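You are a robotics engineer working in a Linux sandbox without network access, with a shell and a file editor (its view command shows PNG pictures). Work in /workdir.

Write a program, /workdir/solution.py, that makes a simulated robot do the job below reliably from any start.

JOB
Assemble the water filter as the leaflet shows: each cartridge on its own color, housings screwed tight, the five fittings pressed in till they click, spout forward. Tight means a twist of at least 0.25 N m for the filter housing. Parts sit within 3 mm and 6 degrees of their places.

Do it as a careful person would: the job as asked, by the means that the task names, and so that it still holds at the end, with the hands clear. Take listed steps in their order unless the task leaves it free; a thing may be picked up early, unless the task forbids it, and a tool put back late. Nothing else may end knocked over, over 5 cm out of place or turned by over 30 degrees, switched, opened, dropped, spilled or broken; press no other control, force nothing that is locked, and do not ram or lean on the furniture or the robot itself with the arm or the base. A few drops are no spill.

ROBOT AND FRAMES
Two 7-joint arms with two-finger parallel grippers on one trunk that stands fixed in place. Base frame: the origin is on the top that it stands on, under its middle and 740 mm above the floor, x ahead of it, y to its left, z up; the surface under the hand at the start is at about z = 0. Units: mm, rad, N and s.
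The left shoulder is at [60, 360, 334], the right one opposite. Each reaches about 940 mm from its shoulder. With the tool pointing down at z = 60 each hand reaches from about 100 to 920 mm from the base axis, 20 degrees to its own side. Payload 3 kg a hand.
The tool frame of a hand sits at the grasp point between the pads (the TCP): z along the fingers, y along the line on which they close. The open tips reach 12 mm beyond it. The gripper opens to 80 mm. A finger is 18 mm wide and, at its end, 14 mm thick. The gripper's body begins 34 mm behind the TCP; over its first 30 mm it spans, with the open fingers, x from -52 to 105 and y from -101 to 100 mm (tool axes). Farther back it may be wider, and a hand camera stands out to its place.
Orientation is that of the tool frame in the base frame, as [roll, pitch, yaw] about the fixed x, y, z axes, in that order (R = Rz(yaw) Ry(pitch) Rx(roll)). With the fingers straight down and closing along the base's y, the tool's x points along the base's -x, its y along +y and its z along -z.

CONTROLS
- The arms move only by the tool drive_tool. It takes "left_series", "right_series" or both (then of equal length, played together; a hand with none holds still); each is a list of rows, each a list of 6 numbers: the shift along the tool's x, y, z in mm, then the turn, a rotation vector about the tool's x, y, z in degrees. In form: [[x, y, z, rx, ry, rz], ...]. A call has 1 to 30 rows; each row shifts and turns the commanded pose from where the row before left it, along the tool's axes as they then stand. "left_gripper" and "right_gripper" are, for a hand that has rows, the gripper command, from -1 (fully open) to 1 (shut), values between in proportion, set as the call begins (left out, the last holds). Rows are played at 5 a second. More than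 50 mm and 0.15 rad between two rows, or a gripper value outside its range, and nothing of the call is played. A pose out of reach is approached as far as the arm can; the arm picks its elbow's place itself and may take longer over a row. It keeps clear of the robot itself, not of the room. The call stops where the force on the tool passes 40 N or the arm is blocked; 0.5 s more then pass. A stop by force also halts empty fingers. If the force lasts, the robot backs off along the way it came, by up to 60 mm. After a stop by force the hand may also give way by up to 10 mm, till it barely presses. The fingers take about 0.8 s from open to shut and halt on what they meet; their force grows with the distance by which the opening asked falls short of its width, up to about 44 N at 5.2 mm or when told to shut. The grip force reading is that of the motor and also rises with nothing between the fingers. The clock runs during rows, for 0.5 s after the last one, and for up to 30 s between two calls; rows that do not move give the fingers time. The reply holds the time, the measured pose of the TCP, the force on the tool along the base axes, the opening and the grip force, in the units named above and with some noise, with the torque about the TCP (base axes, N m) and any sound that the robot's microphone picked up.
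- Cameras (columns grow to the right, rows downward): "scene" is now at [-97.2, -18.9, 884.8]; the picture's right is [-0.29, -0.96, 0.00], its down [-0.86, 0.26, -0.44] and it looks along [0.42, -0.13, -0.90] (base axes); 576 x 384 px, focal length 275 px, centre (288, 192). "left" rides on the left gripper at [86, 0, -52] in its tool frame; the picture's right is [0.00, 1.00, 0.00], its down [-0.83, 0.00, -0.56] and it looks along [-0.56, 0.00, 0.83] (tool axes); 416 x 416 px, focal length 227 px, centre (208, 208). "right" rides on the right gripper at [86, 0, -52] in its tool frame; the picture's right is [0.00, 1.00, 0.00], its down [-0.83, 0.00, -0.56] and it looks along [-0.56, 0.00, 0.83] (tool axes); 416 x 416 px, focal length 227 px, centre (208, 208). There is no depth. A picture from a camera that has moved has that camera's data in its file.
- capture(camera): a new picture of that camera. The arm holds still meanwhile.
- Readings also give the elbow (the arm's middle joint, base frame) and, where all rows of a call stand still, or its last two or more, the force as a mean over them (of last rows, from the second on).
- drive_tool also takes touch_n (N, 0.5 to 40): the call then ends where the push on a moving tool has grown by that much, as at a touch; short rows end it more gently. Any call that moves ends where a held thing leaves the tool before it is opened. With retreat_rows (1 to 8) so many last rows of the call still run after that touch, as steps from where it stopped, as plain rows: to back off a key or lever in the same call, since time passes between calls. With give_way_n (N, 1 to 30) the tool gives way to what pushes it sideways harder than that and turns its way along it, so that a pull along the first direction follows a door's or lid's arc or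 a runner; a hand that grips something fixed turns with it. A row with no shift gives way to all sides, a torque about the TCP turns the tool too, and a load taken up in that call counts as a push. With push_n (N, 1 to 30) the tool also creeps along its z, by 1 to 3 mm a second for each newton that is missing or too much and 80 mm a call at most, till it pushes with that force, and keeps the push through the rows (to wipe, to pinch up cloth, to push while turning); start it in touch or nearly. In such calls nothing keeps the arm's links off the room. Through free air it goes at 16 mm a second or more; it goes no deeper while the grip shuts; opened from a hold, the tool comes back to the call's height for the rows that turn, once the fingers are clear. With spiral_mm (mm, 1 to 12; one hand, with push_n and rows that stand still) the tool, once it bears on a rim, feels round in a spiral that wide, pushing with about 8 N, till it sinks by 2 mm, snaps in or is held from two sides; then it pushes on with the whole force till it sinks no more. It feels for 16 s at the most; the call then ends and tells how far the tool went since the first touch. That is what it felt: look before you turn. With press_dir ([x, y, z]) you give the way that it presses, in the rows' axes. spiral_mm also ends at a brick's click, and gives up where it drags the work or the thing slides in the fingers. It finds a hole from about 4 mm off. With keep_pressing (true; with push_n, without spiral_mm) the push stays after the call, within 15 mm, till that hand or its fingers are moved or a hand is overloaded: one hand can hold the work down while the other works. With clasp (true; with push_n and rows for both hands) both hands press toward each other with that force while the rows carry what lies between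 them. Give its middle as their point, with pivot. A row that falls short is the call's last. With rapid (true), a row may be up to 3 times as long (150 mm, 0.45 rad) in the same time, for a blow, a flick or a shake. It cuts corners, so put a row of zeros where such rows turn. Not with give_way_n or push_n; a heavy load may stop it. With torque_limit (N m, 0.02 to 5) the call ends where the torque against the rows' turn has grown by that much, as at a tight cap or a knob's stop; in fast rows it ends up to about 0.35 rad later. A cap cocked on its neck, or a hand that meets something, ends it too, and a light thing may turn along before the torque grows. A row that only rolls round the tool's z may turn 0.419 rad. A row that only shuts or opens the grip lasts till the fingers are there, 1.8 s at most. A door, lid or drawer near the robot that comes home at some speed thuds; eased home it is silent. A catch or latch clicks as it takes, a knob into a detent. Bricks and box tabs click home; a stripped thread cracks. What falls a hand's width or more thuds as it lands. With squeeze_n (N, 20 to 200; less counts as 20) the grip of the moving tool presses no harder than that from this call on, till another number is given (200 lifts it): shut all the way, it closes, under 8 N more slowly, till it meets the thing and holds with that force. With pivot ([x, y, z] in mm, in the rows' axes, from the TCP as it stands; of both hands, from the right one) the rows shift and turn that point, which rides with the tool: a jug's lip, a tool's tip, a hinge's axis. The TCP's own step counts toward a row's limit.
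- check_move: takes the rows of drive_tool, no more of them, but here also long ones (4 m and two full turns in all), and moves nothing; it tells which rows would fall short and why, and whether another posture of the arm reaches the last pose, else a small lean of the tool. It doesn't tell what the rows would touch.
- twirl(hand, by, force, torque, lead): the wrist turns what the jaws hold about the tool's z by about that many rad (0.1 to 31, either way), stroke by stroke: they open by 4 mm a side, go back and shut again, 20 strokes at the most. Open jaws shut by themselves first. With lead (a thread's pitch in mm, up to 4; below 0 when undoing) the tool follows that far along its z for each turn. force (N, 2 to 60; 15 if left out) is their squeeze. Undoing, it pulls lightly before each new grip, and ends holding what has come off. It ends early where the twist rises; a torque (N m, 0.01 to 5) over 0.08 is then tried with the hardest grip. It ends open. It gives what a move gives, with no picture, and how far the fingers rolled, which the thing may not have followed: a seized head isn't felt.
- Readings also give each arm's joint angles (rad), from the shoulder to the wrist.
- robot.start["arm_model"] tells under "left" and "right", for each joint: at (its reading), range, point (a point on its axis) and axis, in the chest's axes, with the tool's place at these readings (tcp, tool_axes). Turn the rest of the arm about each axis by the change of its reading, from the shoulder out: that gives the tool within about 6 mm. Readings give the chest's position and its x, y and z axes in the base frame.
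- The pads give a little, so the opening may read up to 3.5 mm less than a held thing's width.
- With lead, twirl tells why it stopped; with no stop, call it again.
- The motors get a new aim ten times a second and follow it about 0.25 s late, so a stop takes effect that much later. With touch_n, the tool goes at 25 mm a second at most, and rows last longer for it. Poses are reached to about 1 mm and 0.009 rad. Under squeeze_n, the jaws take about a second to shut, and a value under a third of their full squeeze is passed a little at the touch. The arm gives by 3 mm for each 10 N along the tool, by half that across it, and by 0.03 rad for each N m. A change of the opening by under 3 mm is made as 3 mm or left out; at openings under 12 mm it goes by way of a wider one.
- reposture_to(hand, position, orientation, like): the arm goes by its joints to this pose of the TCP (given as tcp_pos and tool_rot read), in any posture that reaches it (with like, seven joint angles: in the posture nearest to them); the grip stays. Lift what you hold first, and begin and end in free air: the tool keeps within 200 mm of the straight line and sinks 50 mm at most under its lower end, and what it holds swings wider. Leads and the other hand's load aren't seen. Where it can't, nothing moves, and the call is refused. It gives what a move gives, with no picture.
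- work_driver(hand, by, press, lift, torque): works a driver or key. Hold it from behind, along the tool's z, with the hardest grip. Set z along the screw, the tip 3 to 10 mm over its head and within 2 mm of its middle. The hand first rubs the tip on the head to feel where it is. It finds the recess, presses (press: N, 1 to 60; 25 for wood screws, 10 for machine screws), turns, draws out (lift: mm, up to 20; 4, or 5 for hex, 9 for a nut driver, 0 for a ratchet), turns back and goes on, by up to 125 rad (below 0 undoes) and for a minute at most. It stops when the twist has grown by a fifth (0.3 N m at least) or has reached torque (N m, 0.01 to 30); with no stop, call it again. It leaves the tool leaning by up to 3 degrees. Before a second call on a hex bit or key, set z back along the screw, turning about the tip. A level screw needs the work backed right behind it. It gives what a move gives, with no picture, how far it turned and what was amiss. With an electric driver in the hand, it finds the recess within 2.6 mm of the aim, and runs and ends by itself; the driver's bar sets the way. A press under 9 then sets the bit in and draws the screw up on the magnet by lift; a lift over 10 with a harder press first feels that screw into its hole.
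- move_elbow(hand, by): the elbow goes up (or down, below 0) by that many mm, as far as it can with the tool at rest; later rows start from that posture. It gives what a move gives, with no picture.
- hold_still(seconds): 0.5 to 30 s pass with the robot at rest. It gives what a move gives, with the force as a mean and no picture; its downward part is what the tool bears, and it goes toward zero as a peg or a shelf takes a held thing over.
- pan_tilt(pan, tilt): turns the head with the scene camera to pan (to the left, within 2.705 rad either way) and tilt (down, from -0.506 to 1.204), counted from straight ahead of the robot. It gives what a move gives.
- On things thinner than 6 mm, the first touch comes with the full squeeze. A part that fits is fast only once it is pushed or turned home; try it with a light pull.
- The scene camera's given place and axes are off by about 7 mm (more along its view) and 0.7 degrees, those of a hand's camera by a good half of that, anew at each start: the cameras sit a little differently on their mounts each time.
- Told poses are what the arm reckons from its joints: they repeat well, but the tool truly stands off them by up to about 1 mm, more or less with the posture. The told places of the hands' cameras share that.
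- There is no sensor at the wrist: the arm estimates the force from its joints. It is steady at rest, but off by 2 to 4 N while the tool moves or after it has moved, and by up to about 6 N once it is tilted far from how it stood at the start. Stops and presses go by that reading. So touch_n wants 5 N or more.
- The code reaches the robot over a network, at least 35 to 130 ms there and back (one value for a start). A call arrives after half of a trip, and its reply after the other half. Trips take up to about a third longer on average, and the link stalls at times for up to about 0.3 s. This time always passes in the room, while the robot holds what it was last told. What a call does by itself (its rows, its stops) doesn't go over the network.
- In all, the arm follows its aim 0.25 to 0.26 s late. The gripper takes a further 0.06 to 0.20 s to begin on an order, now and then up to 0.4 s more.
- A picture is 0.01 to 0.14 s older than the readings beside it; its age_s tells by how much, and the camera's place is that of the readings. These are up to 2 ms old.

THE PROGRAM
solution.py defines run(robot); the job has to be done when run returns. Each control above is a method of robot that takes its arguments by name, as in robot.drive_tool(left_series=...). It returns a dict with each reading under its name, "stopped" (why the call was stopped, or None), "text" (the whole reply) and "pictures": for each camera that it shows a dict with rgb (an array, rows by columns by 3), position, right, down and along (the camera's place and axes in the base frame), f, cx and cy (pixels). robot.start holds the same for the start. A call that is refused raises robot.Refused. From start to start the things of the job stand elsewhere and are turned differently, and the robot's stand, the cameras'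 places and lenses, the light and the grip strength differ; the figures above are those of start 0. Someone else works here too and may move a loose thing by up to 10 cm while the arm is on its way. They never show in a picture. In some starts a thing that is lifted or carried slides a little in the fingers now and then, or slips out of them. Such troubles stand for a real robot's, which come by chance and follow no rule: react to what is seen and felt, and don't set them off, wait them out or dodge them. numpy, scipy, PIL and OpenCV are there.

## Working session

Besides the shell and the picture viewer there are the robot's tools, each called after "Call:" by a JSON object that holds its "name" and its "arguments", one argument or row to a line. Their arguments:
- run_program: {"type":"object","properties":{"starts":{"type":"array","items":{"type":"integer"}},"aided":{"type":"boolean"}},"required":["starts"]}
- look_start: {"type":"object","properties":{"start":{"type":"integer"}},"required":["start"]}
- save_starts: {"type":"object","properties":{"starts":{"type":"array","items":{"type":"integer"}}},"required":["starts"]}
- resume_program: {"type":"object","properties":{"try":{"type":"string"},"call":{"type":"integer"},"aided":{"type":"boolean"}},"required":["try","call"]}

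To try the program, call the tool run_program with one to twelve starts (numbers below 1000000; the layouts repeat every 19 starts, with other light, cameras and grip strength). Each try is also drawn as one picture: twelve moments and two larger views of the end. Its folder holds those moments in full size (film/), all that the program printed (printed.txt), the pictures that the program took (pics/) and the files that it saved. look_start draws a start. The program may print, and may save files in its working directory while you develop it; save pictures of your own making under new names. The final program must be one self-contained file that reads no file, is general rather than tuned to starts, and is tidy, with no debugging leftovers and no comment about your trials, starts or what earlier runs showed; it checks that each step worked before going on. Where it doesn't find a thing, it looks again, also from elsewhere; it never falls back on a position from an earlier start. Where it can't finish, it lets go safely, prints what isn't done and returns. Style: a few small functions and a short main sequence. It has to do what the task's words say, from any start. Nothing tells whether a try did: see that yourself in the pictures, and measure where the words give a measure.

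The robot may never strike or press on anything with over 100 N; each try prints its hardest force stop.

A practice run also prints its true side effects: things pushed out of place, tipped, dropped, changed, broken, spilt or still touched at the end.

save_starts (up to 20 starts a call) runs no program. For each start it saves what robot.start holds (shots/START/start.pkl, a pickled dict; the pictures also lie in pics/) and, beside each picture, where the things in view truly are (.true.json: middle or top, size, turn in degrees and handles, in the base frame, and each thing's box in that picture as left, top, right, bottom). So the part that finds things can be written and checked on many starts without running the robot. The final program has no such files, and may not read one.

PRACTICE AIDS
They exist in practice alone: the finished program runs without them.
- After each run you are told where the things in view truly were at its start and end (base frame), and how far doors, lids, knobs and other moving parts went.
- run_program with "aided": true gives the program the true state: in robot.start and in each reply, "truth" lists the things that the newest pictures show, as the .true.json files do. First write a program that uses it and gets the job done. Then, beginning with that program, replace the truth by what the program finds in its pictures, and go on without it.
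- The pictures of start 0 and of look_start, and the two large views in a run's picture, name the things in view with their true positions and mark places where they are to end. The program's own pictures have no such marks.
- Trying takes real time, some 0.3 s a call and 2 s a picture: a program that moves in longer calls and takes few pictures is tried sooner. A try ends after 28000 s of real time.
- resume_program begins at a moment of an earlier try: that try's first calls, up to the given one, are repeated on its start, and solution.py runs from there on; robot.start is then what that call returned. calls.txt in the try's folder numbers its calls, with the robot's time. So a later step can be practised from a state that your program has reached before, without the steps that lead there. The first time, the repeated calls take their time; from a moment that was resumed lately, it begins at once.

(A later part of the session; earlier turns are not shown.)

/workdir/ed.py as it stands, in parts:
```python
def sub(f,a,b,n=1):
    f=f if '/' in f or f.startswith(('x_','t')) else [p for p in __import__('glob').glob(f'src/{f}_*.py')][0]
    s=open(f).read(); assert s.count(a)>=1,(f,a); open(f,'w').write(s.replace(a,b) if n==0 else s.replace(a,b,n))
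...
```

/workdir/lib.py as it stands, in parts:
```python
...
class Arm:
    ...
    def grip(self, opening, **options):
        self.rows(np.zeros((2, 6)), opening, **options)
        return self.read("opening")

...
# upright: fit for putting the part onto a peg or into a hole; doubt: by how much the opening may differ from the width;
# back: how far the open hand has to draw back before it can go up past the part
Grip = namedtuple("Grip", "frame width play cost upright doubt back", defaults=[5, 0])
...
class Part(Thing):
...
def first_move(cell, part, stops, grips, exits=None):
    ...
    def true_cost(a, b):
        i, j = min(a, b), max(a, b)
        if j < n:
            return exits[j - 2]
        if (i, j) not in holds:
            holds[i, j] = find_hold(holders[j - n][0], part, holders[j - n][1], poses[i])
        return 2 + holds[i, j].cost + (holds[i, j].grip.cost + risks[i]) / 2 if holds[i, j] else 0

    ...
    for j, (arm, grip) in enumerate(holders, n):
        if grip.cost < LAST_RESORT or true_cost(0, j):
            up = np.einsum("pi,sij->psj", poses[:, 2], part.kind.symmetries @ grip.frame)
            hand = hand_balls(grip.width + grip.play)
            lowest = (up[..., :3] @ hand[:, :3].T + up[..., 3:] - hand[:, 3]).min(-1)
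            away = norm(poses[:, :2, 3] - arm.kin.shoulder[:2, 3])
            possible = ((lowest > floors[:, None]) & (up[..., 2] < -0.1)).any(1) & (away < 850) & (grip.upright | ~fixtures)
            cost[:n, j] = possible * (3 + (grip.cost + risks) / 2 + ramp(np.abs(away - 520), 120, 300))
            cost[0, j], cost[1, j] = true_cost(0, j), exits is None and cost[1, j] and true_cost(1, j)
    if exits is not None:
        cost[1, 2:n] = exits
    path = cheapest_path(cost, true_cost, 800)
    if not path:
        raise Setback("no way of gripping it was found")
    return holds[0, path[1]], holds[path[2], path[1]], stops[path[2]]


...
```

```bash
cd /workdir && cat src/a_geom.py src/b_models.py src/c_kin.py
```

```text
"""Assembles the water filter in the leaflet's order: seal rings, cartridges, housings, fittings, spout.

Every thing has a model made of boxes and cylinders. The models are fitted to the hand cameras'
pictures, and the same models tell which grasps and arm paths are free. Units: mm, rad, N.
"""
import contextlib
import itertools
from collections import namedtuple

import cv2
import numpy as np
from scipy.sparse.csgraph import dijkstra
from scipy.spatial.transform import Rotation

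DEG = np.pi / 180
RNG = np.random.default_rng(0)


class Setback(Exception):
    """A step did not work out; the part is looked for again and the step is planned anew."""


class Refusal(Setback):
    """The robot refused a call, and nothing moved."""


# ---------------------------------------------------------------- geometry

def turn(axis, angle):
    """4x4 rotations about 'x', 'y' or 'z', for one angle or an array of them."""
    i, j = {"x": (1, 2), "y": (2, 0), "z": (0, 1)}[axis]
    T = np.zeros(np.shape(angle) + (4, 4)) + np.eye(4)
    T[..., i, i] = T[..., j, j] = np.cos(angle)
    T[..., j, i] = np.sin(angle)
    T[..., i, j] = -np.sin(angle)
    return T


def shift(x=0.0, y=0.0, z=0.0):
    """4x4 translations, for numbers or arrays."""
    xyz = np.stack(np.broadcast_arrays(x, y, z), -1)
    T = np.zeros(xyz.shape[:-1] + (4, 4)) + np.eye(4)
    T[..., :3, 3] = xyz
    return T


def small_motion(step):
    """The 4x4 matrix of a shift (step[:3]) and a rotation vector (step[3:])."""
    T = shift(*step[:3])
    T[:3, :3] = Rotation.from_rotvec(step[3:]).as_matrix()
    return T


def difference(a, b):
    """Shift and rotation vector that lead from pose a to pose b, in a's axes."""
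    T = inv(a) @ b
    return np.r_[T[:3, 3], Rotation.from_matrix(T[:3, :3]).as_rotvec()]


def apply(T, points):
    return points @ np.swapaxes(T[..., :3, :3], -1, -2) + T[..., None, :3, 3]


def lean(T):
    """Angle between a pose's z and the vertical."""
    return np.arccos(np.clip(T[..., 2, 2], -1, 1))


def heading(T):
    return np.arctan2(T[1, 0], T[0, 0])


def norm(v):
    return np.linalg.norm(v, axis=-1)


def circle(n):
    return np.arange(n) * 2 * np.pi / n


def ramp(value, zero, one):
    return np.clip((value - zero) / (one - zero), 0, 1)


inv = np.linalg.inv
Piece = namedtuple("Piece", "frame half round bore paint")


def box(x, y, z, paint=None, frame=np.eye(4)):
    """A box over the three ranges."""
    span = np.array([x, y, z], float)
    return Piece(frame @ shift(*span.mean(1)), np.ptp(span, axis=1) / 2, False, 0, paint)


def rod(diameter, z, paint=None, frame=np.eye(4), bore=0):
    """A cylinder or a tube along z."""
    r = diameter / 2
    return box((-r, r), (-r, r), z, paint, frame)._replace(round=True, bore=bore / 2)


def corners(piece):
    """Points whose convex hull is the piece."""
    flat = np.c_[np.cos(circle(32)), np.sin(circle(32))] if piece.round else [(1, 1), (1, -1), (-1, -1), (-1, 1)]
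    unit = np.vstack([np.c_[flat, np.full(len(flat), z)] for z in (-1, 1)])
    return apply(piece.frame, unit * piece.half)


def depth_outside(piece, points):
    """Signed distance of points (in the model's frame) from the piece."""
    p = np.abs((points - piece.frame[:3, 3]) @ piece.frame[:3, :3])
    d = p - piece.half
    if piece.round:
        r = norm(p[..., :2])
        d = np.stack([np.maximum(r - piece.half[0], piece.bore - r) if piece.bore else r - piece.half[0], d[..., 2]], -1)
    return norm(np.maximum(d, 0)) + np.minimum(d.max(-1), 0)


def ray_hit(piece, origins, rays):
    """How far along each ray the piece begins; inf where the ray misses it."""
    o, d = (origins - piece.frame[:3, 3]) @ piece.frame[:3, :3], rays @ piece.frame[:3, :3] + 1e-9
    middle, half = -o / d, piece.half / np.abs(d)
    if not piece.round:
        near, far = (middle - half).max(-1), (middle + half).min(-1)
    else:
        speed = d[..., 0] ** 2 + d[..., 1] ** 2
        closest = -(o[..., 0] * d[..., 0] + o[..., 1] * d[..., 1]) / speed
        miss = (o[..., 0] ** 2 + o[..., 1] ** 2) / speed - closest ** 2
        outer, inner = (np.sqrt(np.maximum(r ** 2 / speed - miss, 0)) for r in (piece.half[0], piece.bore))
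        near = np.maximum(closest - outer, middle[..., 2] - half[..., 2])
        far = np.minimum(closest + outer, middle[..., 2] + half[..., 2])
        near = np.where(np.abs(near - closest) < inner, closest + inner, near)
    return np.where((near < far) & (near > 0), near, np.inf)


def edges(piece, spacing):
    """Points on a piece's sharp edges, and the edges' directions there."""
    points = []
    if piece.round:
        for r in {piece.half[0], piece.bore} - {0}:
            points += [((r * np.cos(a), r * np.sin(a), z), (-np.sin(a), np.cos(a), 0))
                       for a in circle(int(max(6 * r / spacing, min(2 * r, 18)))) for z in (-piece.half[2], piece.half[2])]
    else:
        for i in range(3):
            points += [(np.roll((t, u, v), i) * piece.half, np.eye(3)[i])
                       for t in spread(2 * piece.half[i] / spacing) for u in (-1, 1) for v in (-1, 1)]
    points = np.array(points) @ piece.frame[:3, :3].T
    points[:, 0] += piece.frame[:3, 3]
    return points


def spread(count):
    """About that many numbers, evenly spread between -1 and 1."""
    count = int(count + 0.7)
    return (2 * np.arange(count) + 1) / max(count, 1) - 1


class Model:
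    """The shape of a thing: painted pieces for the cameras, and the hull that the hands keep off.

    key is the paint to look for first, leans are the angles from upright at which the thing can rest,
    headings the ways in which it may be turned when it stands, and askew further turns to look for.
    """

    def __init__(self, pieces, hull=None, key=None, leans=(0,), headings=(0,), askew=()):
        self.pieces, self.hull, self.key = pieces, hull or pieces, key
        self.points = np.vstack([corners(p) for p in self.hull])
        self.low, self.high = self.points.min(0), self.points.max(0)
        self.middle = (self.low + self.high) / 2
        self.radius = norm(self.points - self.middle).max()
        self.spacing = self.radius / 9
        self.edges = np.vstack([edges(p, self.spacing) for p in pieces])
        self.round = len(headings) == 1
        self.leans = np.array(leans) * DEG
        self.rests = np.array([turn("z", a) @ turn("x", b) for b in self.leans
                               for a in (circle(30) if np.sin(b) > 0.1 else headings)]
                              + [turn("z", a) @ tilted for tilted in askew for a in circle(20)])

    def set_down(self, turns, spots):
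        """Poses with these turns that have the middle over the spots and the lowest point at their height."""
        points = apply(turns, self.points - self.middle)
        return shift(spots[..., 0], spots[..., 1], spots[..., 2] - points[..., 2].min(-1)) @ turns @ shift(*-self.middle)

    def distance(self, pose, balls, limit=40.0):
        """How far balls (..., 4: centre and radius) are from the thing at this pose, up to limit."""
        result = np.full(balls.shape[:-1], limit)
        local = (balls[..., :3] - pose[:3, 3]) @ pose[:3, :3]
        near = np.maximum(self.low - local, local - self.high).max(-1) < balls[..., 3] + limit
        if near.any():
            local, radii = local[near], balls[..., 3][near]
            result[near] = np.minimum(limit, np.min([depth_outside(p, local) for p in self.hull], 0) - radii)
        return result


def move_balls(T, balls):
    centres = apply(T, balls[:, :3])
    return np.concatenate([centres, np.broadcast_to(balls[:, 3:], centres.shape[:-1] + (1,))], -1)


def ball_grid(xs, ys, zs, radius):
    return np.array([(x, y, z, radius) for x in xs for y in ys for z in zs], float)


def cheapest_path(cost, true_cost, patience):
    """The cheapest path from node 0 to node 1, or None.

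    cost holds a guess for each edge (0: no edge); true_cost is asked only for edges on promising paths.
    """
    known = np.zeros(cost.shape, bool)
    for _ in range(patience):
        lengths, previous = dijkstra(cost, directed=False, indices=1, return_predecessors=True)
        if np.isinf(lengths[0]):
            break
        path = [0]
        while path[-1] != 1:
            path.append(previous[path[-1]])
        for a, b in zip(path, path[1:]):
            if not known[a, b]:
                guess, known[a, b], known[b, a] = max(cost[a, b], cost[b, a]), True, True
                cost[a, b] = cost[b, a] = true_cost(a, b)
                if not 0 < cost[a, b] <= guess:
                    break
        else:
            return path
    return None


# ---------------------------------------------------------------- the things
# A part's z is up when it is assembled, and its origin is the middle of its lower end.

FAR_END = 720       # of the part of the table that the arms can work on
BASE_TOP, PORT_TOP, NECK_TOP, PEG_TOP, STEM = 39.2, 52.2, 53.8, 63.0, 11.3
NECKS = {"white": (30, 86), "black": (30, 0), "green": (30, -86)}
PORTS = {"blue": (-44, 108), "brass": (-44, 52), "red": (-44, -4), "black": (-44, -56), "white": (-44, -108)}
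SQUARE = np.arange(-45, 46, 7.5) * DEG


def base_model():
    skin = (BASE_TOP, BASE_TOP + 0.2)
    hull = [box((-67.5, 67.5), (-129.5, 129.5), (0, BASE_TOP), "gray")]
    hull += [rod(46.8, (BASE_TOP, NECK_TOP), paint, shift(*at), bore=42) for paint, at in NECKS.items()]
    hull += [rod(12, (BASE_TOP, PEG_TOP), paint, shift(*at)) for paint, at in NECKS.items()]
    hull += [rod(20, (BASE_TOP, PORT_TOP), paint, shift(*at), bore=11) for paint, at in PORTS.items()]
    floors = [rod(size, skin, paint, shift(*at)) for size, places in ((42, NECKS), (11, PORTS)) for paint, at in places.items()]
    labels = [box((-42.2, -35.4), (-16, 16), skin, paint, shift(*at)) for paint, at in NECKS.items()]
    return Model(hull + floors + labels, hull, "green", headings=SQUARE)


def spout_model():
    arch = [rod(8.6, (-5.5, 5.5), "chrome", shift(-26, 0, 90.5) @ turn("y", -a) @ shift(26)) for a in np.arange(11.25, 180, 22.5) * DEG]
    pipe = [rod(9.6, (0, STEM), "white"), rod(19.4, (STEM, 38.5), "white"), rod(8.6, (38.5, 90.5), "chrome"),
            rod(8.6, (77, 90.5), "chrome", shift(-52))]
    return Model(pipe + arch, key="white", leans=(0, 90, 270), headings=circle(30))


def cartridge_model(paint):
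    return Model([rod(37.3, (0.3, 77.7), paint, bore=13), rod(13, (3, 75), "black")], [rod(37.5, (0, 78))], paint, (0, 90))


SLAB = box((-165, 165), (-140, 140), (0, 10), "gray")
BASE = base_model()
RIB_BOARD = Model([SLAB] + [box((-141.5, -68.5), (y - 7, y + 7), (10, 18), "wood") for y in (-90, 0, 90)], key="gray", headings=SQUARE)
BAR_TOP, PEG_HOLES = 25.5, [(-35.2, -84), (-35.2, 76), (-115, -84), (-115, -4), (-115, 76)]
BARS = [box((x - 14, x + 14), (-110, 111), (10, BAR_TOP), "wood") for x in (-35.2, -115)]
PEG_BOARD = Model([SLAB] + BARS + [rod(10.6, (BAR_TOP, BAR_TOP + 0.2), "black", shift(*at)) for at in PEG_HOLES], [SLAB] + BARS,
                  "gray", headings=SQUARE)
LEAFLET_FACE = box((0, 2), (-210.5, 210.5), (0, 297), "paper", shift(-96, 0, 6) @ turn("y", 30 * DEG))
LEAFLET = Model([LEAFLET_FACE], [LEAFLET_FACE, box((-97, 97), (-212, 212), (0, 10)), box((20, 97), (-212, 212), (0, 200))],
                "paper", headings=SQUARE)
RING = Model([rod(58.8, (0.8, 4.2), "red", bore=48.8)], [rod(58.8, (0, 5), bore=48.8)], "red", askew=turn("x", np.radians((25, 55, 85))))
HOUSING = Model([rod(56.5, (0.3, 14), "blue", bore=50.4), rod(55.3, (14, 82), "glass", bore=50.4), rod(56.5, (82, 87), "blue"),
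                 rod(35, (87, 104.6), "blue")], [rod(57, (0, 88)), rod(35.5, (88, 105))], "blue", (0, 90, 180))
SIDEWAYS = shift(z=30.5) @ turn("y", np.pi / 2)
ELBOW = Model([rod(10, (0, STEM), "white"), rod(18, (STEM, 39.8), "blue"), rod(16.2, (0, 22.4), "blue", SIDEWAYS),
               rod(12.6, (22.4, 25.2), "white", SIDEWAYS)], key="blue", leans=(0, 90, 180, 270), headings=circle(30),
              askew=[turn("x", np.pi / 2) @ turn("z", roll * DEG) for roll in (45, 90, 135)])
GAUGE = Model([rod(9.5, (0, STEM), "brass"), rod(14.2, (STEM, 19.8), "brass"), rod(37.7, (19.8, 34.2), "brass"),
               rod(34.7, (34.2, 34.5), "white")], key="brass", leans=(0, 55, 90, 180))
STOPPER = Model([rod(9.6, (0, STEM), "red"), rod(18, (STEM, 26.8), "red"), rod(21.7, (26.8, 31.7), "red")], key="red", leans=(0, 82, 180))
KNOB = Model([rod(9.5, (0, STEM), "gloss"), rod(17.5, (STEM, 15.6), "gloss"), rod(29.2, (15.6, 31.2), "gloss")], key="black",
             leans=(0, 90, 180))
SPOUT = spout_model()
FITTINGS = (ELBOW, GAUGE, STOPPER, KNOB, SPOUT)
CARTRIDGES = {paint: cartridge_model(paint) for paint in NECKS}
UNSEEN = Model([box((150, 760), (-700, 700), (0, 140)), box((480, 760), (-450, 450), (0, 262))])
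POLE = Model([rod(120, (0, 110)), box((0, 88), (-60, 60), (0, 110)), rod(56, (0, 1000)), box((-180, 60), (-90, 90), (800, 1000))])
PEDESTAL = Model([rod(170, (0, 270)), box((-160, 0), (-95, 95), (0, 130))])     # with the margin that the robot keeps


# ---------------------------------------------------------------- the arms and hands
# Figures are those of the right arm, stretched straight up, from its shoulder; the left is its mirror image.

JOINT_AXES = "zyzyzyz"
JOINT_POINTS = np.array([(0, 0, 0), (0, 0, 0), (0, 0, 316), (82.5, 0, 316), (0, 0, 700), (0, 0, 700), (-88, 0, 807)])
TOOL_AT_ZERO = shift(-88, 0, 907)
JOINT_LOW = np.array([-2.862, -1.727, -2.862, 0.105, -2.862, -0.575, -3.647])
JOINT_HIGH = np.array([2.862, 1.727, 2.862, 3.036, 2.862, 3.124, 2.076])
JOINT_WEIGHT = np.array([1.2, 1.2, 1.0, 1.0, 0.7, 0.7, 0.5])
PARKED = np.array([0.45, -0.4, -1.3, 1.6, 0.0, 1.6, -0.4])
LINK_BALLS = {
    1: [(0, 55, 0, 62), (0, -55, 0, 62), (0, 0, 100, 62), (0, 0, 170, 60)],
    2: [(0, 0, 235, 60), (45, 25, 285, 60), (82, 55, 316, 56)],
    3: [(82, -55, 316, 56), (45, -25, 350, 60), (0, 0, 410, 60)],
    4: [(0, 0, 470, 58), (0, 35, 520, 52), (0, 70, 570, 42), (0, 85, 620, 38), (0, 65, 665, 50), (0, 65, 700, 58)],
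    5: [(0, 0, 700, 52), (-45, 0, 700, 52), (-88, 0, 680, 50), (-88, 0, 725, 48)],
    6: [(-88, 0, 760, 48), (-88, 0, 785, 47), (-88, -65, 775, 30)],
}
LINK_BALLS = {link: np.array(balls, float) for link, balls in LINK_BALLS.items()}
PALM_BALLS = np.vstack([
    ball_grid((-13, 13), np.linspace(-94, 94, 17), [-41], 8), ball_grid((-14, 14), np.linspace(-85, 85, 9), [-62], 18),
    ball_grid([0], np.linspace(-72, 72, 7), [-88], 32), ball_grid((-46, -36), (-14, 0, 14), (-46, -61, -76), 9),
    [(90, 0, -61, 20), (92, 9, -55, 10), (92, -9, -55, 10), (65, 0, -69, 13), (45, 0, -76, 13)]]) + (0, 0, 0, 2)
CAMERA_MOUNT = shift(86, 0, -52) @ turn("y", -34.2 * DEG) @ turn("z", np.pi / 2)
DOWN = turn("y", np.pi)


def finger_pieces(opening):
    """The two fingers, each as its tip, its slanted middle and its root."""
    y = opening / 2
    return [box((-9.5, 9.5), (y + a, y + b), z, frame=turn("z", side)) for side in (0, np.pi)
            for a, b, z in ((0, 14, (-9, 12)), (6, 22, (-22, -9)), (10, 27, (-40, -22)))]


def hand_balls(opening):
    """Balls and points that outline the hand at this opening, in the tool's frame."""
    y = opening / 2
    finger = np.vstack([ball_grid((-9, 0, 9), (y, y + 7, y + 14), (12, 5, -2, -9), 0),
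                        ball_grid((-4, 4), [y + 14], [-17], 8), ball_grid((-3, 3), [y + 18], [-28], 9)])
    return np.vstack([finger, finger * (1, -1, 1, 1), PALM_BALLS])


def body_balls(model):
    """Balls that fill a model, for when it is carried."""
    balls = []
    for piece in model.hull:
        r, h = max(piece.half[:2]), piece.half[2]
        along = np.linspace(-1, 1, int(2 * h / r) + 2) * max(h - 0.6 * r, 0)
        balls.append(move_balls(piece.frame, ball_grid([0], [0], along, 1.15 * r)))
    return np.vstack(balls)


class Kinematics:
    """Forward and inverse kinematics of one arm, for many postures at once."""

    def __init__(self, side):
        self.mirror = np.diag([1.0, -1.0 if side == "left" else 1.0, 1.0, 1.0])
        self.shoulder = self.mirror @ shift(60, -360, 334)

    def links(self, q):
        frames, T = [], self.shoulder
        for j, (axis, point) in enumerate(zip(JOINT_AXES, JOINT_POINTS)):
            step = turn(axis, q[..., j])
            step[..., :3, 3] = point - step[..., :3, :3] @ point
            T = T @ step
            frames.append(T)
        return frames

    def tool(self, q):
        return self.links(q)[-1] @ TOOL_AT_ZERO @ self.mirror

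    def balls(self, q, hand):
        """Balls round the links and round the hand (given in the tool's frame), in the base frame."""
        frames = self.links(q)
        arm = np.concatenate([move_balls(frames[link], balls) for link, balls in LINK_BALLS.items()], -2)
        return arm, move_balls(frames[-1] @ TOOL_AT_ZERO @ self.mirror, hand)

    def postures(self, pose, spare=0.14):
        """Postures that reach a tool pose and stay off the joints' limits, swept over the last joint."""
        T = inv(self.shoulder) @ pose @ self.mirror
        q7 = np.tile(np.arange(JOINT_LOW[6] + spare, JOINT_HIGH[6] - spare, 0.04), 2)
        R6 = T[:3, :3] @ turn("z", -q7)[:, :3, :3]
        v = -np.einsum("nji,nj->ni", R6, T[:3, 3] + R6 @ (88, 0, -207))
        upper, fore = np.hypot(82.5, 316), np.hypot(82.5, 384)
        with np.errstate(invalid="ignore"):
            q4 = np.arccos(((v ** 2).sum(1) - upper ** 2 - fore ** 2) / (2 * upper * fore))
            q4 += np.arctan2(82.5, 316) + np.arctan2(82.5, 384)
            u = turn("y", -q4)[:, :3, :3] @ (-82.5, 0, -316) + (82.5, 0, -384)
            branch = np.repeat([1, -1], len(q7) // 2)
            q6 = branch * np.arccos(u[:, 2] / np.hypot(v[:, 0], v[:, 2])) - np.arctan2(v[:, 0], v[:, 2])
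        w = np.einsum("nij,nj->ni", turn("y", q6)[:, :3, :3], v)
        q5 = np.arctan2(0, u[:, 0]) - np.arctan2(w[:, 1], w[:, 0])
        R3 = R6 @ (turn("y", -q6) @ turn("z", -q5) @ turn("y", -q4))[:, :3, :3]
        q1, q2, q3 = np.arctan2(R3[:, 1, 2], R3[:, 0, 2]), lean(R3), np.arctan2(R3[:, 2, 1], -R3[:, 2, 0])
        q = np.c_[q1, q2, q3, q4, q5, q6, q7]
        q = np.vstack([q, q * (1, -1, 1, 1, 1, 1, 1) + (np.pi, 0, np.pi, 0, 0, 0, 0)])
        centre = (JOINT_LOW + JOINT_HIGH) / 2
        q = (q - centre + np.pi) % (2 * np.pi) - np.pi + centre
        return q[(joint_room(q) > spare) & (np.abs(q[:, 2]) < 2.1)]

    def follow(self, q, poses):
        """The postures that the arm takes from q on along a row of tool poses, as far as it can reach them."""
        way, nudges = [], np.vstack([np.zeros(7), np.eye(7) * 1e-4])
        for pose in poses:
            for _ in range(5):
                T = inv(self.tool(q + nudges)) @ pose
                error = np.c_[T[:, :3, 3], 300 * Rotation.from_matrix(T[:, :3, :3]).as_rotvec()]
                if norm(error[0]) < 0.3:
                    break
                J = (error[0] - error[1:]).T / 1e-4
                q = q + J.T @ np.linalg.solve(J @ J.T + 25 * np.eye(6), error[0])
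            if norm(error[0]) > 1 or joint_room(q) < 0.06:
                break
            way.append(q)
        return np.array(way).reshape(-1, 7)


def joint_room(q):
    return np.minimum(q - JOINT_LOW, JOINT_HIGH - q).min(-1)


def effort(a, b):
    return norm((a - b) * JOINT_WEIGHT)


def strain(q):
    """How awkward a posture is: near a joint's limit, twisted, or stretched out."""
    return 6 * np.maximum(0, 0.4 - joint_room(q)) + 0.4 * q[..., 2] ** 2 + 4 * np.maximum(0, 0.95 - q[..., 3])
```

```bash
cd /workdir && cat src/d_vision.py; cat x_debug.py x_res.py x_e1.py 2>/dev/null || (ls src; ls)
```

```text
# ---------------------------------------------------------------- seeing

PAINTS = ["none", "blue", "glass", "green", "red", "brass", "black", "gloss", "white", "gray", "wood", "paper", "chrome"]
WOOD_TINT = np.array([0.21, 0.30])
Outline = namedtuple("Outline", "points normals inside outside weight")


def balanced(rgb, casts):
    """A picture's log colours without its colour cast and exposure, judged by what is grey or wooden in it.

    casts holds the camera's earlier casts and gets this one; the first guess comes from the palm at the picture's lower end.
    """
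    level = np.log(cv2.GaussianBlur(np.float32(rgb), (0, 0), 0.6) + 8)
    tint = level[..., :2] - level[..., 1:]
    cast = np.median(casts, 0) if casts else np.median(tint[-28:], (0, 1)) - 0.05
    for _ in range(3):
        off = tint - cast - WOOD_TINT * ((tint - cast).sum(-1, keepdims=True) > 0.25)
        table = (norm(off) < 0.15) & (level[..., 1] > 4)
        cast += np.median(off[table], 0) if table.any() else 0
    casts.append(cast)
    return level - np.float32([cast[0], 0, -cast[1]]) - (np.median(level[table, 1]) if table.any() else 5)


def paint_maps(level):
    """From a picture's log colours: the picture, its edges, and how well each pixel suits each paint."""
    red, yellow, light = level[..., 0] - level[..., 1], level[..., 1] - level[..., 2], level.max(-1)
    warm, colour, around = red + yellow, np.ptp(level, axis=-1), np.minimum(cv2.blur(light, (75, 75)), 0)
    image = np.exp(level)
    slope = norm(cv2.morphologyEx(image, cv2.MORPH_GRADIENT, np.ones((3, 3)))) / norm(image)
    maps = dict(
        none=np.ones_like(red), chrome=ramp(cv2.medianBlur(slope, 5), 0.08, 0.3),
        blue=ramp(warm, -0.35, -0.7), glass=ramp(warm, 0.25, 0.0) * ramp(warm, -1.2, -0.8),
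        green=ramp(red, -0.1, -0.3) * ramp(yellow, 0.05, 0.25), red=ramp(red, 0.45, 0.7),
        brass=ramp(yellow, 0.45, 0.7) * ramp(red, 0.7, 0.55), black=ramp(light, -0.4, -0.8) * ramp(colour, 0.6, 0.35),
        white=ramp(light - around, -0.4, 0.2) * ramp(colour, 0.42, 0.28), gray=ramp(colour, 0.32, 0.2) * ramp(light, -1.2, -0.8),
        wood=ramp(warm, 0.25, 0.4) * ramp(red, 0.55, 0.45), paper=ramp(light, -0.3, 0.15) * ramp(colour, 0.45, 0.33))
    maps["gloss"] = np.maximum(maps["black"], 0.5 * ramp(colour, 0.7, 0.5))
    return image, ramp(slope, 0.06, 0.2), np.array([maps[paint] for paint in PAINTS], np.float16)


class View:
    """One picture from a hand's camera."""

    def __init__(self, picture, arm):
        self.arm, self.tool, self.opening = arm, arm.pose, arm.read("opening")
        self.told = shift(*picture["position"])
        self.told[:3, :3] = Rotation.from_matrix(np.c_[picture["right"], picture["down"], picture["along"]]).as_matrix()
        self.f, self.centre = picture["f"], np.array([picture["cx"], picture["cy"]]) - 0.5
        self.image, self.edges, self.maps = paint_maps(balanced(picture["rgb"], arm.casts))
        self.size = np.array(self.image.shape[1::-1])
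        self.mask_hand()

    @property
    def camera(self):
        return self.told @ small_motion(self.arm.camera_error)

    def project(self, points):
        """The pixels of points that are given in the camera's frame."""
        return points[..., :2] / np.maximum(points[..., 2:], 1) * self.f + self.centre

    def cover(self, pieces, pose, margin, hollow=()):
        """The pixels that pieces cover, with a margin; of pieces with a paint in hollow, only the border."""
        mask, to_camera = np.zeros(self.size[::-1], np.uint8), inv(self.camera) @ pose
        for piece in pieces:
            points = apply(to_camera, corners(piece))
            if points[:, 2].min() > 5:
                border = cv2.convexHull(np.int32(self.project(points)))
                cv2.polylines(mask, [border], True, 1, 2 * margin + 1)
                if piece.paint not in hollow:
                    cv2.fillConvexPoly(mask, border, 1)
        return mask > 0

    def mask_hand(self):
        self.clear = ~self.cover(finger_pieces(self.opening), self.tool, 3 if self.arm.camera_error.any() else 12)
        self.clear[:2] = self.clear[-36:] = self.clear[:, :2] = self.clear[:, -2:] = False

    def index(self, pixels):
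        """Row and column of the nearest pixels."""
        pixels = np.clip(pixels + 0.5, 0, self.size - 1).astype(np.intp)
        return pixels[..., 1], pixels[..., 0]


def paints_hit(pieces, eyes, rays):
    """How far each ray gets, and the paint that it meets."""
    hits = np.array([ray_hit(p, eyes, rays) for p in pieces])
    paints = np.array([PAINTS.index(p.paint or "none") for p in pieces])[hits.argmin(0)]
    return hits.min(0), np.where(np.isinf(hits.min(0)), 0, paints)


def outline(model, poses, view, others=()):
    """Where the picture should show a change of paint if the model stood at each of the poses.

    The points are in the model's frame; the normals are in the picture and lead from inside to outside.
    Things in others (for a single pose only) may hide some of the points.
    """
    to_camera = inv(view.camera) @ poses
    eyes = inv(to_camera)[:, None, :3, 3]
    samples = [np.broadcast_to(model.edges, (len(poses),) + model.edges.shape)]
    for piece in (p for p in model.pieces if p.round):
        eye = apply(inv(piece.frame), eyes[:, 0])
        angles = np.arctan2(eye[:, 1:2], eye[:, :1]) + np.arccos(np.minimum(piece.half[0] / norm(eye[:, None, :2]), 1)) * (1, -1)
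        for z in spread(2 * piece.half[2] / model.spacing):
            flank = apply(piece.frame, np.stack([np.cos(angles), np.sin(angles), np.full_like(angles, z)], -1) * piece.half)
            samples.append(np.stack([flank, np.broadcast_to(piece.frame[:3, 2], flank.shape)], -2))
    points, tangents = np.moveaxis(np.concatenate(samples, 1), -2, 0)
    rays = points - eyes
    across = np.cross(rays, tangents)
    across /= norm(across)[..., None] + 1e-9
    gap = across * 1.3 * norm(rays)[..., None] / view.f
    reach, paints = paints_hit(model.pieces, eyes, np.array([rays, rays - gap, rays + gap]))
    valid = (paints[1] != paints[2]) & (reach[0] > 1 - 1.0 / norm(rays))
    flip = reach[2] < reach[1]
    inside, outside = np.where(flip, paints[2], paints[1]), np.where(flip, paints[1], paints[2])
    across[flip] *= -1
    share = 1 / np.maximum(valid.sum(1, keepdims=True), 12)
    for thing in others:
        T = inv(thing.pose) @ poses[0]
        far, paint = paints_hit(thing.model.pieces, apply(T, eyes), (rays + across * norm(gap)[..., None]) @ T[:3, :3].T)
        valid &= (far > 0.99) & (paint != inside)
    normals = (across @ np.swapaxes(to_camera[:, :3, :3], 1, 2))[..., :2]
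    order = np.argsort(~valid, 1, kind="stable")[:, :max(valid.sum(1).max(), 1)]
    pick = np.arange(len(poses))[:, None], order
    return Outline(*(part[pick] for part in (points, normals / (norm(normals)[..., None] + 1e-9), inside, outside, valid * share)))


def evidence(view, line, inner, outer):
    """From 0 to 1: how well pairs of pixels show the change of paint that an outline expects."""
    a, b = view.image[inner], view.image[outer]
    contrast = ((a - b) ** 2).sum(-1) / ((a + b) ** 2).sum(-1)
    behind = np.where(line.outside > 0, 0.5 + 0.5 * view.maps[(line.outside,) + outer], 1)
    return view.maps[(line.inside,) + inner] * behind * (1 - 0.5 * view.maps[(line.inside,) + outer]) * contrast / (contrast + 0.004)


def match(model, poses, views, offsets=np.zeros((1, 3)), margin=0.0, others=(), partly=False):
    """For each offset and pose: how well the pictures show the model there, from 0 to 1.

    What is hidden or out of the picture counts against it, unless partly is set.
    """
    total, seen = np.zeros((2, len(offsets), len(poses)))
    for view in views:
        line = outline(model, poses, view, others)
        if margin:
            thin = line.weight.shape[1] // 50 + 1
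            line = Outline(*(part[:, ::thin] for part in line[:-1]), line.weight[:, ::thin] * thin)
        camera = view.camera
        points = np.float32(apply(inv(camera) @ poses, line.points) + (offsets @ camera[:3, :3])[:, None, None])
        pixels, gap = view.project(points), line.normals * np.maximum(1.5, margin * view.f / np.maximum(points[..., 2:], 50))
        inner, outer = view.index(pixels - gap), view.index(pixels + gap)
        weight = line.weight * (view.clear[inner] & view.clear[outer])
        total += (weight * evidence(view, line, inner, outer)).sum(-1)
        seen += weight.sum(-1)
    return total / (seen + 0.02) if partly else 2 * total / (seen + len(views) + 0.2)


def trace(model, pose, view, reach, others):
    """Look across the outline, up to reach mm, for the real edges: model points, normals, pixels and weights."""
    line = Outline(*(part[0, :, None] for part in outline(model, pose[None], view, others)))
    points = apply(inv(view.camera) @ pose, line.points)
    reach = np.clip(reach * view.f / np.median(points[..., 2]), 2, 25)
    steps = np.arange(-int(2 * reach) - 3, int(2 * reach) + 4) / 2
    pixels = view.project(points) + steps[:, None] * line.normals
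    inner, outer = view.index(pixels - 1.5 * line.normals), view.index(pixels + 1.5 * line.normals)
    colours = cv2.remap(view.image, np.float32(pixels), None, cv2.INTER_LINEAR, borderMode=cv2.BORDER_REPLICATE)
    slope = norm(np.gradient(colours, axis=1)) ** 2
    sharpness = np.sqrt(slope) / norm(colours)
    quality = evidence(view, line, inner, outer) * sharpness / (sharpness + 0.06) * np.exp(-0.5 * (steps / reach) ** 2)
    best = quality[:, 3:-3].argmax(1)[:, None] + 3
    rows, window = np.arange(len(best))[:, None], best + np.arange(-3, 4)
    peak = slope[rows, window] ** 2 + 1e-12
    found = (peak[..., None] * pixels[rows, window]).sum(1) / peak.sum(1, keepdims=True)
    weight = (quality * (line.weight > 0) * (view.clear[inner] & view.clear[outer]))[rows, best][:, 0]
    good = weight > 0.06
    return line.points[good, 0], line.normals[good, 0], found[good], np.sqrt(weight[good])


FREE = np.array([30, 30, 30, 0.6, 0.6, 0.6])
FLAT = np.array([30, 30, 0, 0, 0, 0.6])
CAMERA_PLAY = np.array([5, 5, 5, 0.01, 0.01, 0.01])


def fit(model, pose, views, reaches, play=FREE, pivot=None, others=(), arms=()):
    """The pose that puts the model's outline on the pictures' edges.

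    play says how far the model may shift and turn along the axes of pivot (by default the base frame's,
    through its middle). The cameras of the given arms are calibrated along with it.
    """
    pivot = shift(*apply(pose, model.middle[None])[0]) if pivot is None else pivot
    play = np.array(play)
    scale = np.concatenate([play] + [CAMERA_PLAY] * len(arms))
    x = np.concatenate([np.zeros(6)] + [arm.camera_error / CAMERA_PLAY for arm in arms])

    def take(x):
        for arm, error in zip(arms, (x * scale)[6:].reshape(-1, 6)):
            arm.camera_error = error
        return pivot @ small_motion(x[:6] * play) @ inv(pivot) @ pose

    def misses(x):
        moved = take(x)
        return np.concatenate([((view.project(apply(inv(view.camera) @ moved, points)) - found) * normals).sum(1) * weight
                               for view, (points, normals, found, weight) in zip(views, traces)] + [x / 2])

    for reach in reaches:
        traces = [trace(model, take(x), view, reach, others) for view in views]
        for _ in range(3):
            now = misses(x)
            J = np.array([(misses(x + step) - now) / 1e-4 if s else step[0] * 0 * now for step, s in zip(np.eye(len(x)) * 1e-4, scale)]).T
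            w = 1 / (1 + (now / (0.25 + 0.2 * reach)) ** 2)
            x = x - np.linalg.solve(J.T * w @ J + 1e-6 * np.eye(len(x)), J.T * w @ now)
    return take(x)


def showing(views, point):
    """The views that have the point in the picture."""
    pixels = [view.project(apply(inv(view.camera), point[None]))[0] for view in views]
    return [view for view, pixel in zip(views, pixels) if (pixel > 0).all() and (pixel < view.size - (0, 36)).all()]


def floor_under(spots, things):
    """The height of the table, board or base at each spot (x, y)."""
    above, heights = np.c_[spots, np.full(len(spots), 60.0)], [np.zeros(len(spots))]
    for thing in things:
        if thing.model in (BASE, RIB_BOARD, PEG_BOARD):
            local = apply(inv(thing.pose), above)
            heights += [60 - ray_hit(p, local, -thing.pose[2, :3]) for p in thing.model.hull if not p.round]
    return np.max(heights, 0)


def neighbours(model, pose, things, within=60):
    middle = apply(pose, model.middle[None])[0]
    return [t for t in things if t.model.distance(t.pose, np.r_[middle, model.radius][None], within + 1)[0] < within]


def overlap(model, pose, things):
    """How deep the model would reach into the table or into other things."""
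    points = move_balls(pose, np.c_[model.edges[:, 0], np.zeros(len(model.edges))])
    return -min([points[:, 2].min()] + [t.model.distance(t.pose, points, 1).min() for t in things])


def colour_votes(model, points, views, things):
    """How many edges in the model's key paint the pictures show round each point, besides those of known things."""
    total, seen = np.zeros((2, len(points)))
    for view in views:
        camera, key = view.camera, view.maps[PAINTS.index(model.key)] * view.edges * view.clear
        for thing in things:
            key[view.cover(thing.model.pieces, thing.pose, 3, ["gray"] * (thing.model is not BASE or model.key != "white"))] = 0
        size = int(1.3 * model.radius * view.f / np.clip(norm(points - camera[:3, 3]).min() + 30, 100, 600)) | 1
        key = cv2.blur(key, (size, size)) - (model.radius < 100) * cv2.blur(key, (2 * size + 1,) * 2)
        pixel = view.index(view.project(apply(inv(camera), points)))
        total += np.sqrt(key[pixel].clip(0)) * view.clear[pixel]
        seen += view.clear[pixel]
    return total / (seen + 0.5)


def settle(model, pose, things):
    """The pose raised or lowered until the model just touches what is under it."""
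    points = apply(pose, model.points)
    floor = np.min([floor_under(points[:, :2] + aside, things) for aside in ((2, 2), (2, -2), (-2, 2), (-2, -2))], 0)
    return shift(z=(floor - points[:, 2]).max()) @ pose


def at_rest(model, pose, things):
    """The nearest pose in which the model can lie on a level floor."""
    up, middle = pose[2, :3], apply(pose, model.middle[None])
    ups = np.array([(0, np.sin(a), np.cos(a)) for a in model.leans])
    if model.round:
        ups = ups @ turn("z", np.arctan2(-up[0], up[1]))[:3, :3].T
    level = np.eye(4)
    level[:3, :3] = Rotation.align_vectors([(0, 0, 1)], [pose[:3, :3] @ ups[(ups @ up).argmax()]])[0].as_matrix() @ pose[:3, :3]
    return model.set_down(level, np.r_[middle[0, :2], floor_under(middle[:, :2], things)])


def polish(model, pose, views, things, reach):
    """Fit the model from a rough pose on. Returns how well it matches, and the pose.

    The model is taken to lie level unless it matches better askew, and there is something to lean on.
    """
    views, near = showing(views, apply(pose, model.middle[None])[0]), neighbours(model, pose, things)
    if model.radius > 100:
        pose = fit(model, pose, views, (reach, reach / 2, reach / 4, 2), FLAT, others=near)
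        middle = np.c_[apply(pose, model.middle[None]), 0]
        crowded = any(t.model.radius > 100 and t.model.distance(t.pose, middle)[0] < 30 for t in near)
        return match(model, pose[None], views, others=near)[0, 0] * (not crowded), pose
    free = fit(model, pose, views, (reach, reach / 2, 1.5, 1), FREE, others=near)
    level = fit(model, at_rest(model, free, near), views, (3, 2, 1), FLAT, others=near)
    for _ in range(2):
        free = fit(model, settle(model, free, near), views, (1.5,), FREE * (1, 1, 0, 1, 1, 1), others=near)
    propped = overlap(model, shift(z=6) @ at_rest(model, free, near), near) > -3 or np.ptp(floor_under(apply(free, model.points)[:, :2], near)) > 3
    return higher(*((match(model, pose[None], views, others=near)[0, 0] - doubt - 0.03 * max(overlap(model, pose, near) - 2, 0), pose)
                    for pose, doubt in ((level, 0), (free, 0.03 if propped else 0.15))))


def higher(*results):
    return max(results, key=lambda result: result[0])


def spots_round(model, centre, extent):
    step = max(model.radius / 11, 2.5)
    return np.mgrid[-extent[0]:extent[0]:step, -extent[1]:extent[1]:step].reshape(2, -1).T + centre[:2], step


def search_near(model, views, things, centre, best=(0, None)):
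    """Try all the ways in which the model can lie about a spot. Returns the best match and its pose."""
    reach = 0.7 * model.radius + 8
    spots, step = spots_round(model, centre, (reach, reach))
    spots = spots[norm(spots - centre[:2]) < reach]
    spots = np.c_[spots, floor_under(spots, things) * (model.radius < 100)]
    origin = np.median(spots, 0)
    poses = model.set_down(model.rests, origin)
    scores = match(model, poses, showing(views, origin + (0, 0, 10)), spots - origin, 0.7 * step)
    tried = []
    for i, j in zip(*np.unravel_index(np.argsort(-scores, None)[:400], scores.shape)):
        if len(tried) == 4 or scores[i, j] < max(0.6 * best[0], 0.72 * scores.max(), 0.15):
            break
        pose = shift(*spots[i] - origin) @ poses[j]
        points = apply(pose, model.points[::4] * ((0, 0, 1) if model.round else 1))
        if all(norm(points - other).max() > 0.35 * model.radius for other in tried) and overlap(model, pose, things) < 14:
            tried.append(points)
            best = higher(best, polish(model, pose, views, things, 2 * step))
    return best


def search_at(model, views, things, places):
    """Try the model upright at each of a few places, in any heading."""
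    poses = np.array([place @ turn("z", a) for place in places for a in circle(1 if model.round else 36)])
    pose = poses[match(model, poses, views, margin=2.5)[0].argmax()]
    near = neighbours(model, pose, things)
    sway = 0.02 * (model is SPOUT)
    pose = fit(model, pose, views, (4, 2, 1), (3, 3, 1.5, sway, sway, 0.3), shift(*pose[:3, 3]), near)
    return match(model, pose[None], views, others=near)[0, 0], pose


def search(model, views, things, centre, extent, best=(0, None)):
    """Look for a model anywhere in an area, first where most of its key paint shows."""
    spots = spots_round(model, centre, extent)[0]
    spots = spots[spots[:, 0] < FAR_END]
    height = min(np.ptp(apply(rest, model.points)[:, 2]) for rest in model.rests) / 2 + 7
    points = np.c_[spots, np.full(len(spots), height)]
    votes = colour_votes(model, points, views, things)
    points, votes = points[votes > 0.02], votes[votes > 0.02]
    for thing in (t for t in things if t.model.radius < 100):
        votes[thing.model.distance(thing.pose, np.c_[points, 0 * votes], 1) < 0] = 0
    for count in range(12):
        if not votes.any() or best[0] > 0.6 - (0.04 if model.radius < 100 else 0.02) * count:
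            break
        peak = points[votes.argmax()]
        votes[norm(points - peak) < 0.7 * model.radius + 8] = 0
        best = search_near(model, views, things, peak, best)
    return best


# ================================================================ development harness
import sys, time, pickle, traceback
np.set_printoptions(precision=1, suppress=True, linewidth=200)
class Spy:
    def __init__(s, robot): s.r=robot; s.start=robot.start; s.Refused=robot.Refused; s.n=0; s.truth=robot.start.get('truth') or []; s.t=0; s.last=robot.start; s.log=[]
    def __getattr__(s, name):
        def f(**k):
            s.n+=1; h=k.get('hand') or ('left' if 'left_series' in k else 'right')
            if name=='reposture_to':
                c=CELL[0]; a=c.arms[h=='right']
                e=dict(n=s.n,side=h,q=a.q,other=a.other.q,goal=np.array(k['like']),op=float(a.read('opening')),hand=a.outline(),held=a.held and a.held.name,things=[(t.name,t.pose) for t in c.things if t is not a.held],got=None); s.log.append(e)
            try: r=getattr(s.r,name)(**k)
            except s.Refused as x: print('  #%d %s REFUSED %s'%(s.n,name,str(x)[:100])); s.n-=1; raise
            if name=='reposture_to': e['got']=np.array(r[h+'_joint angles']); e['dt']=r['time']-s.t
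            if r.get('truth'): s.truth=r['truth']
            if name=='capture': s.pic=r['pictures'][k['camera']]; return r
            s.t=r.get('time',s.t); s.last=r
            extra=' '.join(l for l in r['text'].split('\n') if l and not l.startswith(('left','right','time','chest','head','stops so')))
            for a,b in (('; the commanded pose now lies on the row\'s line, as far along as the tool got',''),('; the commanded pose is now the measured one',''),('the force on the tool changed by as much as was asked','touch'),(' (right hand)',''),(' (left hand)',''),('it sank and bears again, or is held from two sides','sank/held'),('tool went since the first touch','went')): extra=extra.replace(a,b)
            if extra or 'push_n' in k or VERBOSE[0] and name!='reposture_to': print('  #%d t%.0f %s%s'%(s.n,s.t,name[:5],k.get('push_n','')),h[0],np.array(r[h+'_tcp_pos']),'F',np.array(r[h+'_ft_force']).round(),'op',r[h+'_opening'],extra[:200])
            return r
        return f
VERBOSE=[0]; SPY=[]; CELL=[]
_ci=Cell.__init__
def _cell(s,r): _ci(s,r); CELL.append(s)
Cell.__init__=_cell
def true_of(thing, pose=None):
    pose=thing.pose if pose is None else pose
    c=[t for t in SPY[0].truth if t['name']==thing.name or thing.name in t['name']]
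    if pose is None: return ''
    m=apply(pose,thing.model.middle[None])[0]; s='at %s lean %.0f'%(m.round(),lean(pose)/DEG)+('' if thing.model.round else ' hd %.0f'%(heading(pose)/DEG))
    if not c: return s
    t=min(c,key=lambda t:norm(m-t['centre']))
    return s+' err %s tilt %s'%(m-t['centre'],t['tilt'])+('' if thing.model.round else ' yaw %.0f'%(t['yaw']+90))
_View=View.__init__
def _init(s,picture,arm): _View(s,picture,arm); s.rgb=picture['rgb']; s.n=SPY[0].n; s.pic=picture
View.__init__=_init
def snap(view,items,tag):
    k=2; im=cv2.resize(view.rgb[...,::-1],None,fx=k,fy=k,interpolation=cv2.INTER_CUBIC)
    for m,T in items:
        if T is None: continue
        l=outline(m,T[None],view); uv=view.project(apply(inv(view.camera)@T,l.points[0]))[l.weight[0]>0]
        for p in (uv+.5)*k-.5: cv2.circle(im,tuple(int(x) for x in np.clip(p,-9999,9999)*8),8,(255,0,255),-1,cv2.LINE_AA,3)
    im=np.ascontiguousarray(im[::-1,::-1]); cv2.putText(im,tag,(5,60),0,.9,(0,255,255),2); cv2.imwrite(f'v{view.n:04d}.jpg',im,[1,80])
def state(cell,thing): return [(t.name,t.pose,(getattr(t,'done',0),getattr(t,'fast',0)),t is thing) for t in cell.all]
def dump(name,cell,thing,views,**k):
    pickle.dump(dict(name=thing.name,pose=thing.pose,things=state(cell,thing),truth=SPY[0].truth,qs=[a.q for a in cell.arms],
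        views=[(v.pic,v.arm.side,v.tool,v.opening) for v in views],ce=[a.camera_error for a in cell.arms],casts=[[np.median(a.casts,0)] if a.casts else [] for a in cell.arms],**k),open(f'{name}{SPY[0].n:04d}.pkl','wb'))
_best=best_place
def best_place(cell,thing,views,extent=None):
    t=time.process_time(); s,P=_best(cell,thing,views,extent)
    print(' #%d %s %s %.2f'%(SPY[0].n,'see' if len(views)<6 else 'survey',thing.name,s),true_of(thing,P) if P is not None and len(views)!=6 else '' if P is None else '%s lean %.0f'%(apply(P,thing.model.middle[None])[0].round(),lean(P)/DEG),extent if extent and len(views)<6 else '')
    if len(views)<6 or thing is cell.base:
        dump('b',cell,thing,views,extent=extent,result=P)
        for v in views: snap(v,[(thing.model,P)],thing.name)
    return s,P
_refit=refit; ITEMS={}
def refit(cell,thing,views,play,*a,**k):
    view=views[0]; s,P=_refit(cell,thing,views,play,*a,**k); d=difference(thing.pose,P); held=view.arm.held is thing
    print(' #%d %s %s %.2f>%.2f by %s %.1fdeg;'%(SPY[0].n,'held' if held else 'refit',thing.name,*s,(apply(P,thing.model.middle[None])[0]-thing.middle()),norm(d[3:])/DEG),true_of(thing,P))
    if len(views)>1: return s,P
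    ITEMS.setdefault(view.n,[]).append((thing.model,P)); snap(view,ITEMS[view.n],thing.name); dump('h' if held else 'r',cell,thing,[view],result=P)
    return s,P
_move=move
def move(cell,o,a,b,stop):
    G=a.grip.frame
    print('#%d t%.0f MOVE %s: %s tilt %.0f w%.0f/%.0f cost %.1f,%.1f,%.1f rise %.0f,%.0f -> %s %s lean %.0f'%(SPY[0].n,SPY[0].t,o.name,a.arm.side,np.arccos(-G[2,2])/DEG*np.sign(G[2,0]+1e-6),
        a.grip.width,a.grip.play,a.grip.cost,a.cost,b.cost,a.rise,b.rise,stop.fixture and stop.fixture.name,stop.pose[:3,3].round(),lean(stop.pose)/DEG))
    return _move(cell,o,a,b,stop)
_next=next_move
def next_move(cell,part):
    dump('p',cell,part,[],tried=part.tried); t=time.process_time()
    try: return _next(cell,part)
    finally:
        if time.process_time()-t>15: print('  slow plan %.0f'%(time.process_time()-t))
_ref=refasten
def refasten(cell,part): print('#%d t%.0f REFASTEN %s fast %s'%(SPY[0].n,SPY[0].t,part.name,part.fast)); return _ref(cell,part)
_press=press_ring
def press_ring(cell,part): print('#%d t%.0f PRESS'%(SPY[0].n,SPY[0].t)); _press(cell,part)
_lower=lower
def lower(arm,goal,*a):
    r=_lower(arm,goal,*a)
    if arm.held: print('  #%d lowered %.1f'%(SPY[0].n,r),(arm.pose[:2,3]-goal[:2,3]))
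    return r
_route=Arm.route
def route(s,goal):
    try: return _route(s,goal)
    except Setback: pickle.dump(dict(side=s.side,q=s.q,other=s.other.q,goal=goal,hand=s.outline(),things=[(t.name,t.pose) for t in s.cell.things if t is not s.held]),open('noway%04d.pkl'%SPY[0].n,'wb')); raise
Arm.route=route
def _sbi(s,*a):
    Exception.__init__(s,*a)
    if 'no way of gripping it was' not in a[0] and not isinstance(s,Refusal): print('  #%d SETBACK'%SPY[0].n,a[0][:120])
Setback.__init__=_sbi
_run=run
def run(robot):
    real=sys.stdout; sys.stdout=open('out.txt','w',buffering=1); SPY.append(Spy(robot)); t=time.time()
    try: _run(SPY[0])
    except Exception: traceback.print_exc(file=sys.stdout); print('CRASH',file=real)
    pickle.dump(SPY[0].log,open('moves.pkl','wb'))
    print('END t%.0f real %.0f cpu %.0f'%(SPY[0].t,time.time()-t,time.process_time())); sys.stdout=real
    L=open('out.txt').read().split('\n'); print(L[-2],'setbacks',sum('SETBACK' in l for l in L),L[-3])


# ================================================================ resume helpers
def restore(path):
    """A cell with the things of a dump."""
    d=pickle.load(open(path,'rb')); cell=Cell(SPY[0]); steps=leaflet_steps(); parts=sum(steps,[])
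    cell.unseen=[]; d['things']=[t for t in d['things'] if t[0]!='unseen things']; F={t.name:t for t in [cell.base,cell.peg_board,Thing('rib board',RIB_BOARD),Thing('leaflet',LEAFLET)]}; cell.all+=[F[t[0]] for t in d['things'] if t[0] in F]+parts
    me=None
    for t,(n,P,(done,fast),it) in zip(cell.all,d['things']):
        assert t.name==n,(t.name,n); t.pose=P; t.fast=bool(fast); t.done=bool(done)
        if it: me=t
    for a,c in zip(cell.arms,d['ce']): a.camera_error=c
    for a,c in zip(cell.arms,d.get('casts',())): a.casts=list(c)*5
    if d.get('result') is not None and '/b' in path: me.pose=squared(me.model,d['result'])
    if 'left_tcp_pos' not in cell.reply: cell.call('hold_still',seconds=0.5)
    return cell,steps,me
def shot(arm,tag):
    v=arm.capture(); snap(v,[],tag)
def _run(robot):
    cell,steps,part=restore('/workdir/runs/023_start35/p1008.pkl')
    do_step(cell,steps[-1])
    for arm in cell.arms: arm.travel(PARKED)
```

```bash
cd /workdir && cat ed.py build.py && python3 - <<'E'
from ed import *
sub('f', """cost[0, j], cost[1, j] = true_cost(0, j), exits is None and cost[1, j] and true_cost(1, j)""",
 """cost[0, j], cost[1, j] = true_cost(0, j), exits is None and not grip.back and cost[1, j] and true_cost(1, j)""")
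sub('f', """# back: how far the open hand has to draw back before it can go up past the part""",
 """# back: how far the open hand has to draw back before it can go up past the part (such a grip leaves the heading in doubt)""")
E
python3 build.py x_debug.py x_res.py x_e1.py && echo ok
```

```text
def sub(f,a,b,n=1):
    f=f if '/' in f or f.startswith(('x_','t')) else [p for p in __import__('glob').glob(f'src/{f}_*.py')][0]
    s=open(f).read(); assert s.count(a)>=1,(f,a); open(f,'w').write(s.replace(a,b) if n==0 else s.replace(a,b,n))
def func(f,name,new):
    "replace a top-level function (or a method when name starts with spaces)"
    import re,glob
    f=glob.glob(f'src/{f}_*.py')[0]; s=open(f).read(); ind=name[:len(name)-len(name.lstrip())]; name=name.strip()
    m=re.search(rf'^{ind}def {name}\(.*?\n(?=\n+{ind}\S|\n+\S|\n*\Z)',s,re.S|re.M); assert m,name
    open(f,'w').write(s[:m.start()]+new.strip('\n')+'\n'+s[m.end():])
import sys,glob
parts=sorted(glob.glob('src/[a-i]_*.py'))
src=''.join(open(p).read() for p in parts)
open('lib.py','w').write(src)
if len(sys.argv)>1: open('solution.py','w').write(src+''.join(open(p).read() for p in sys.argv[1:] if p!='-'))
ok
```

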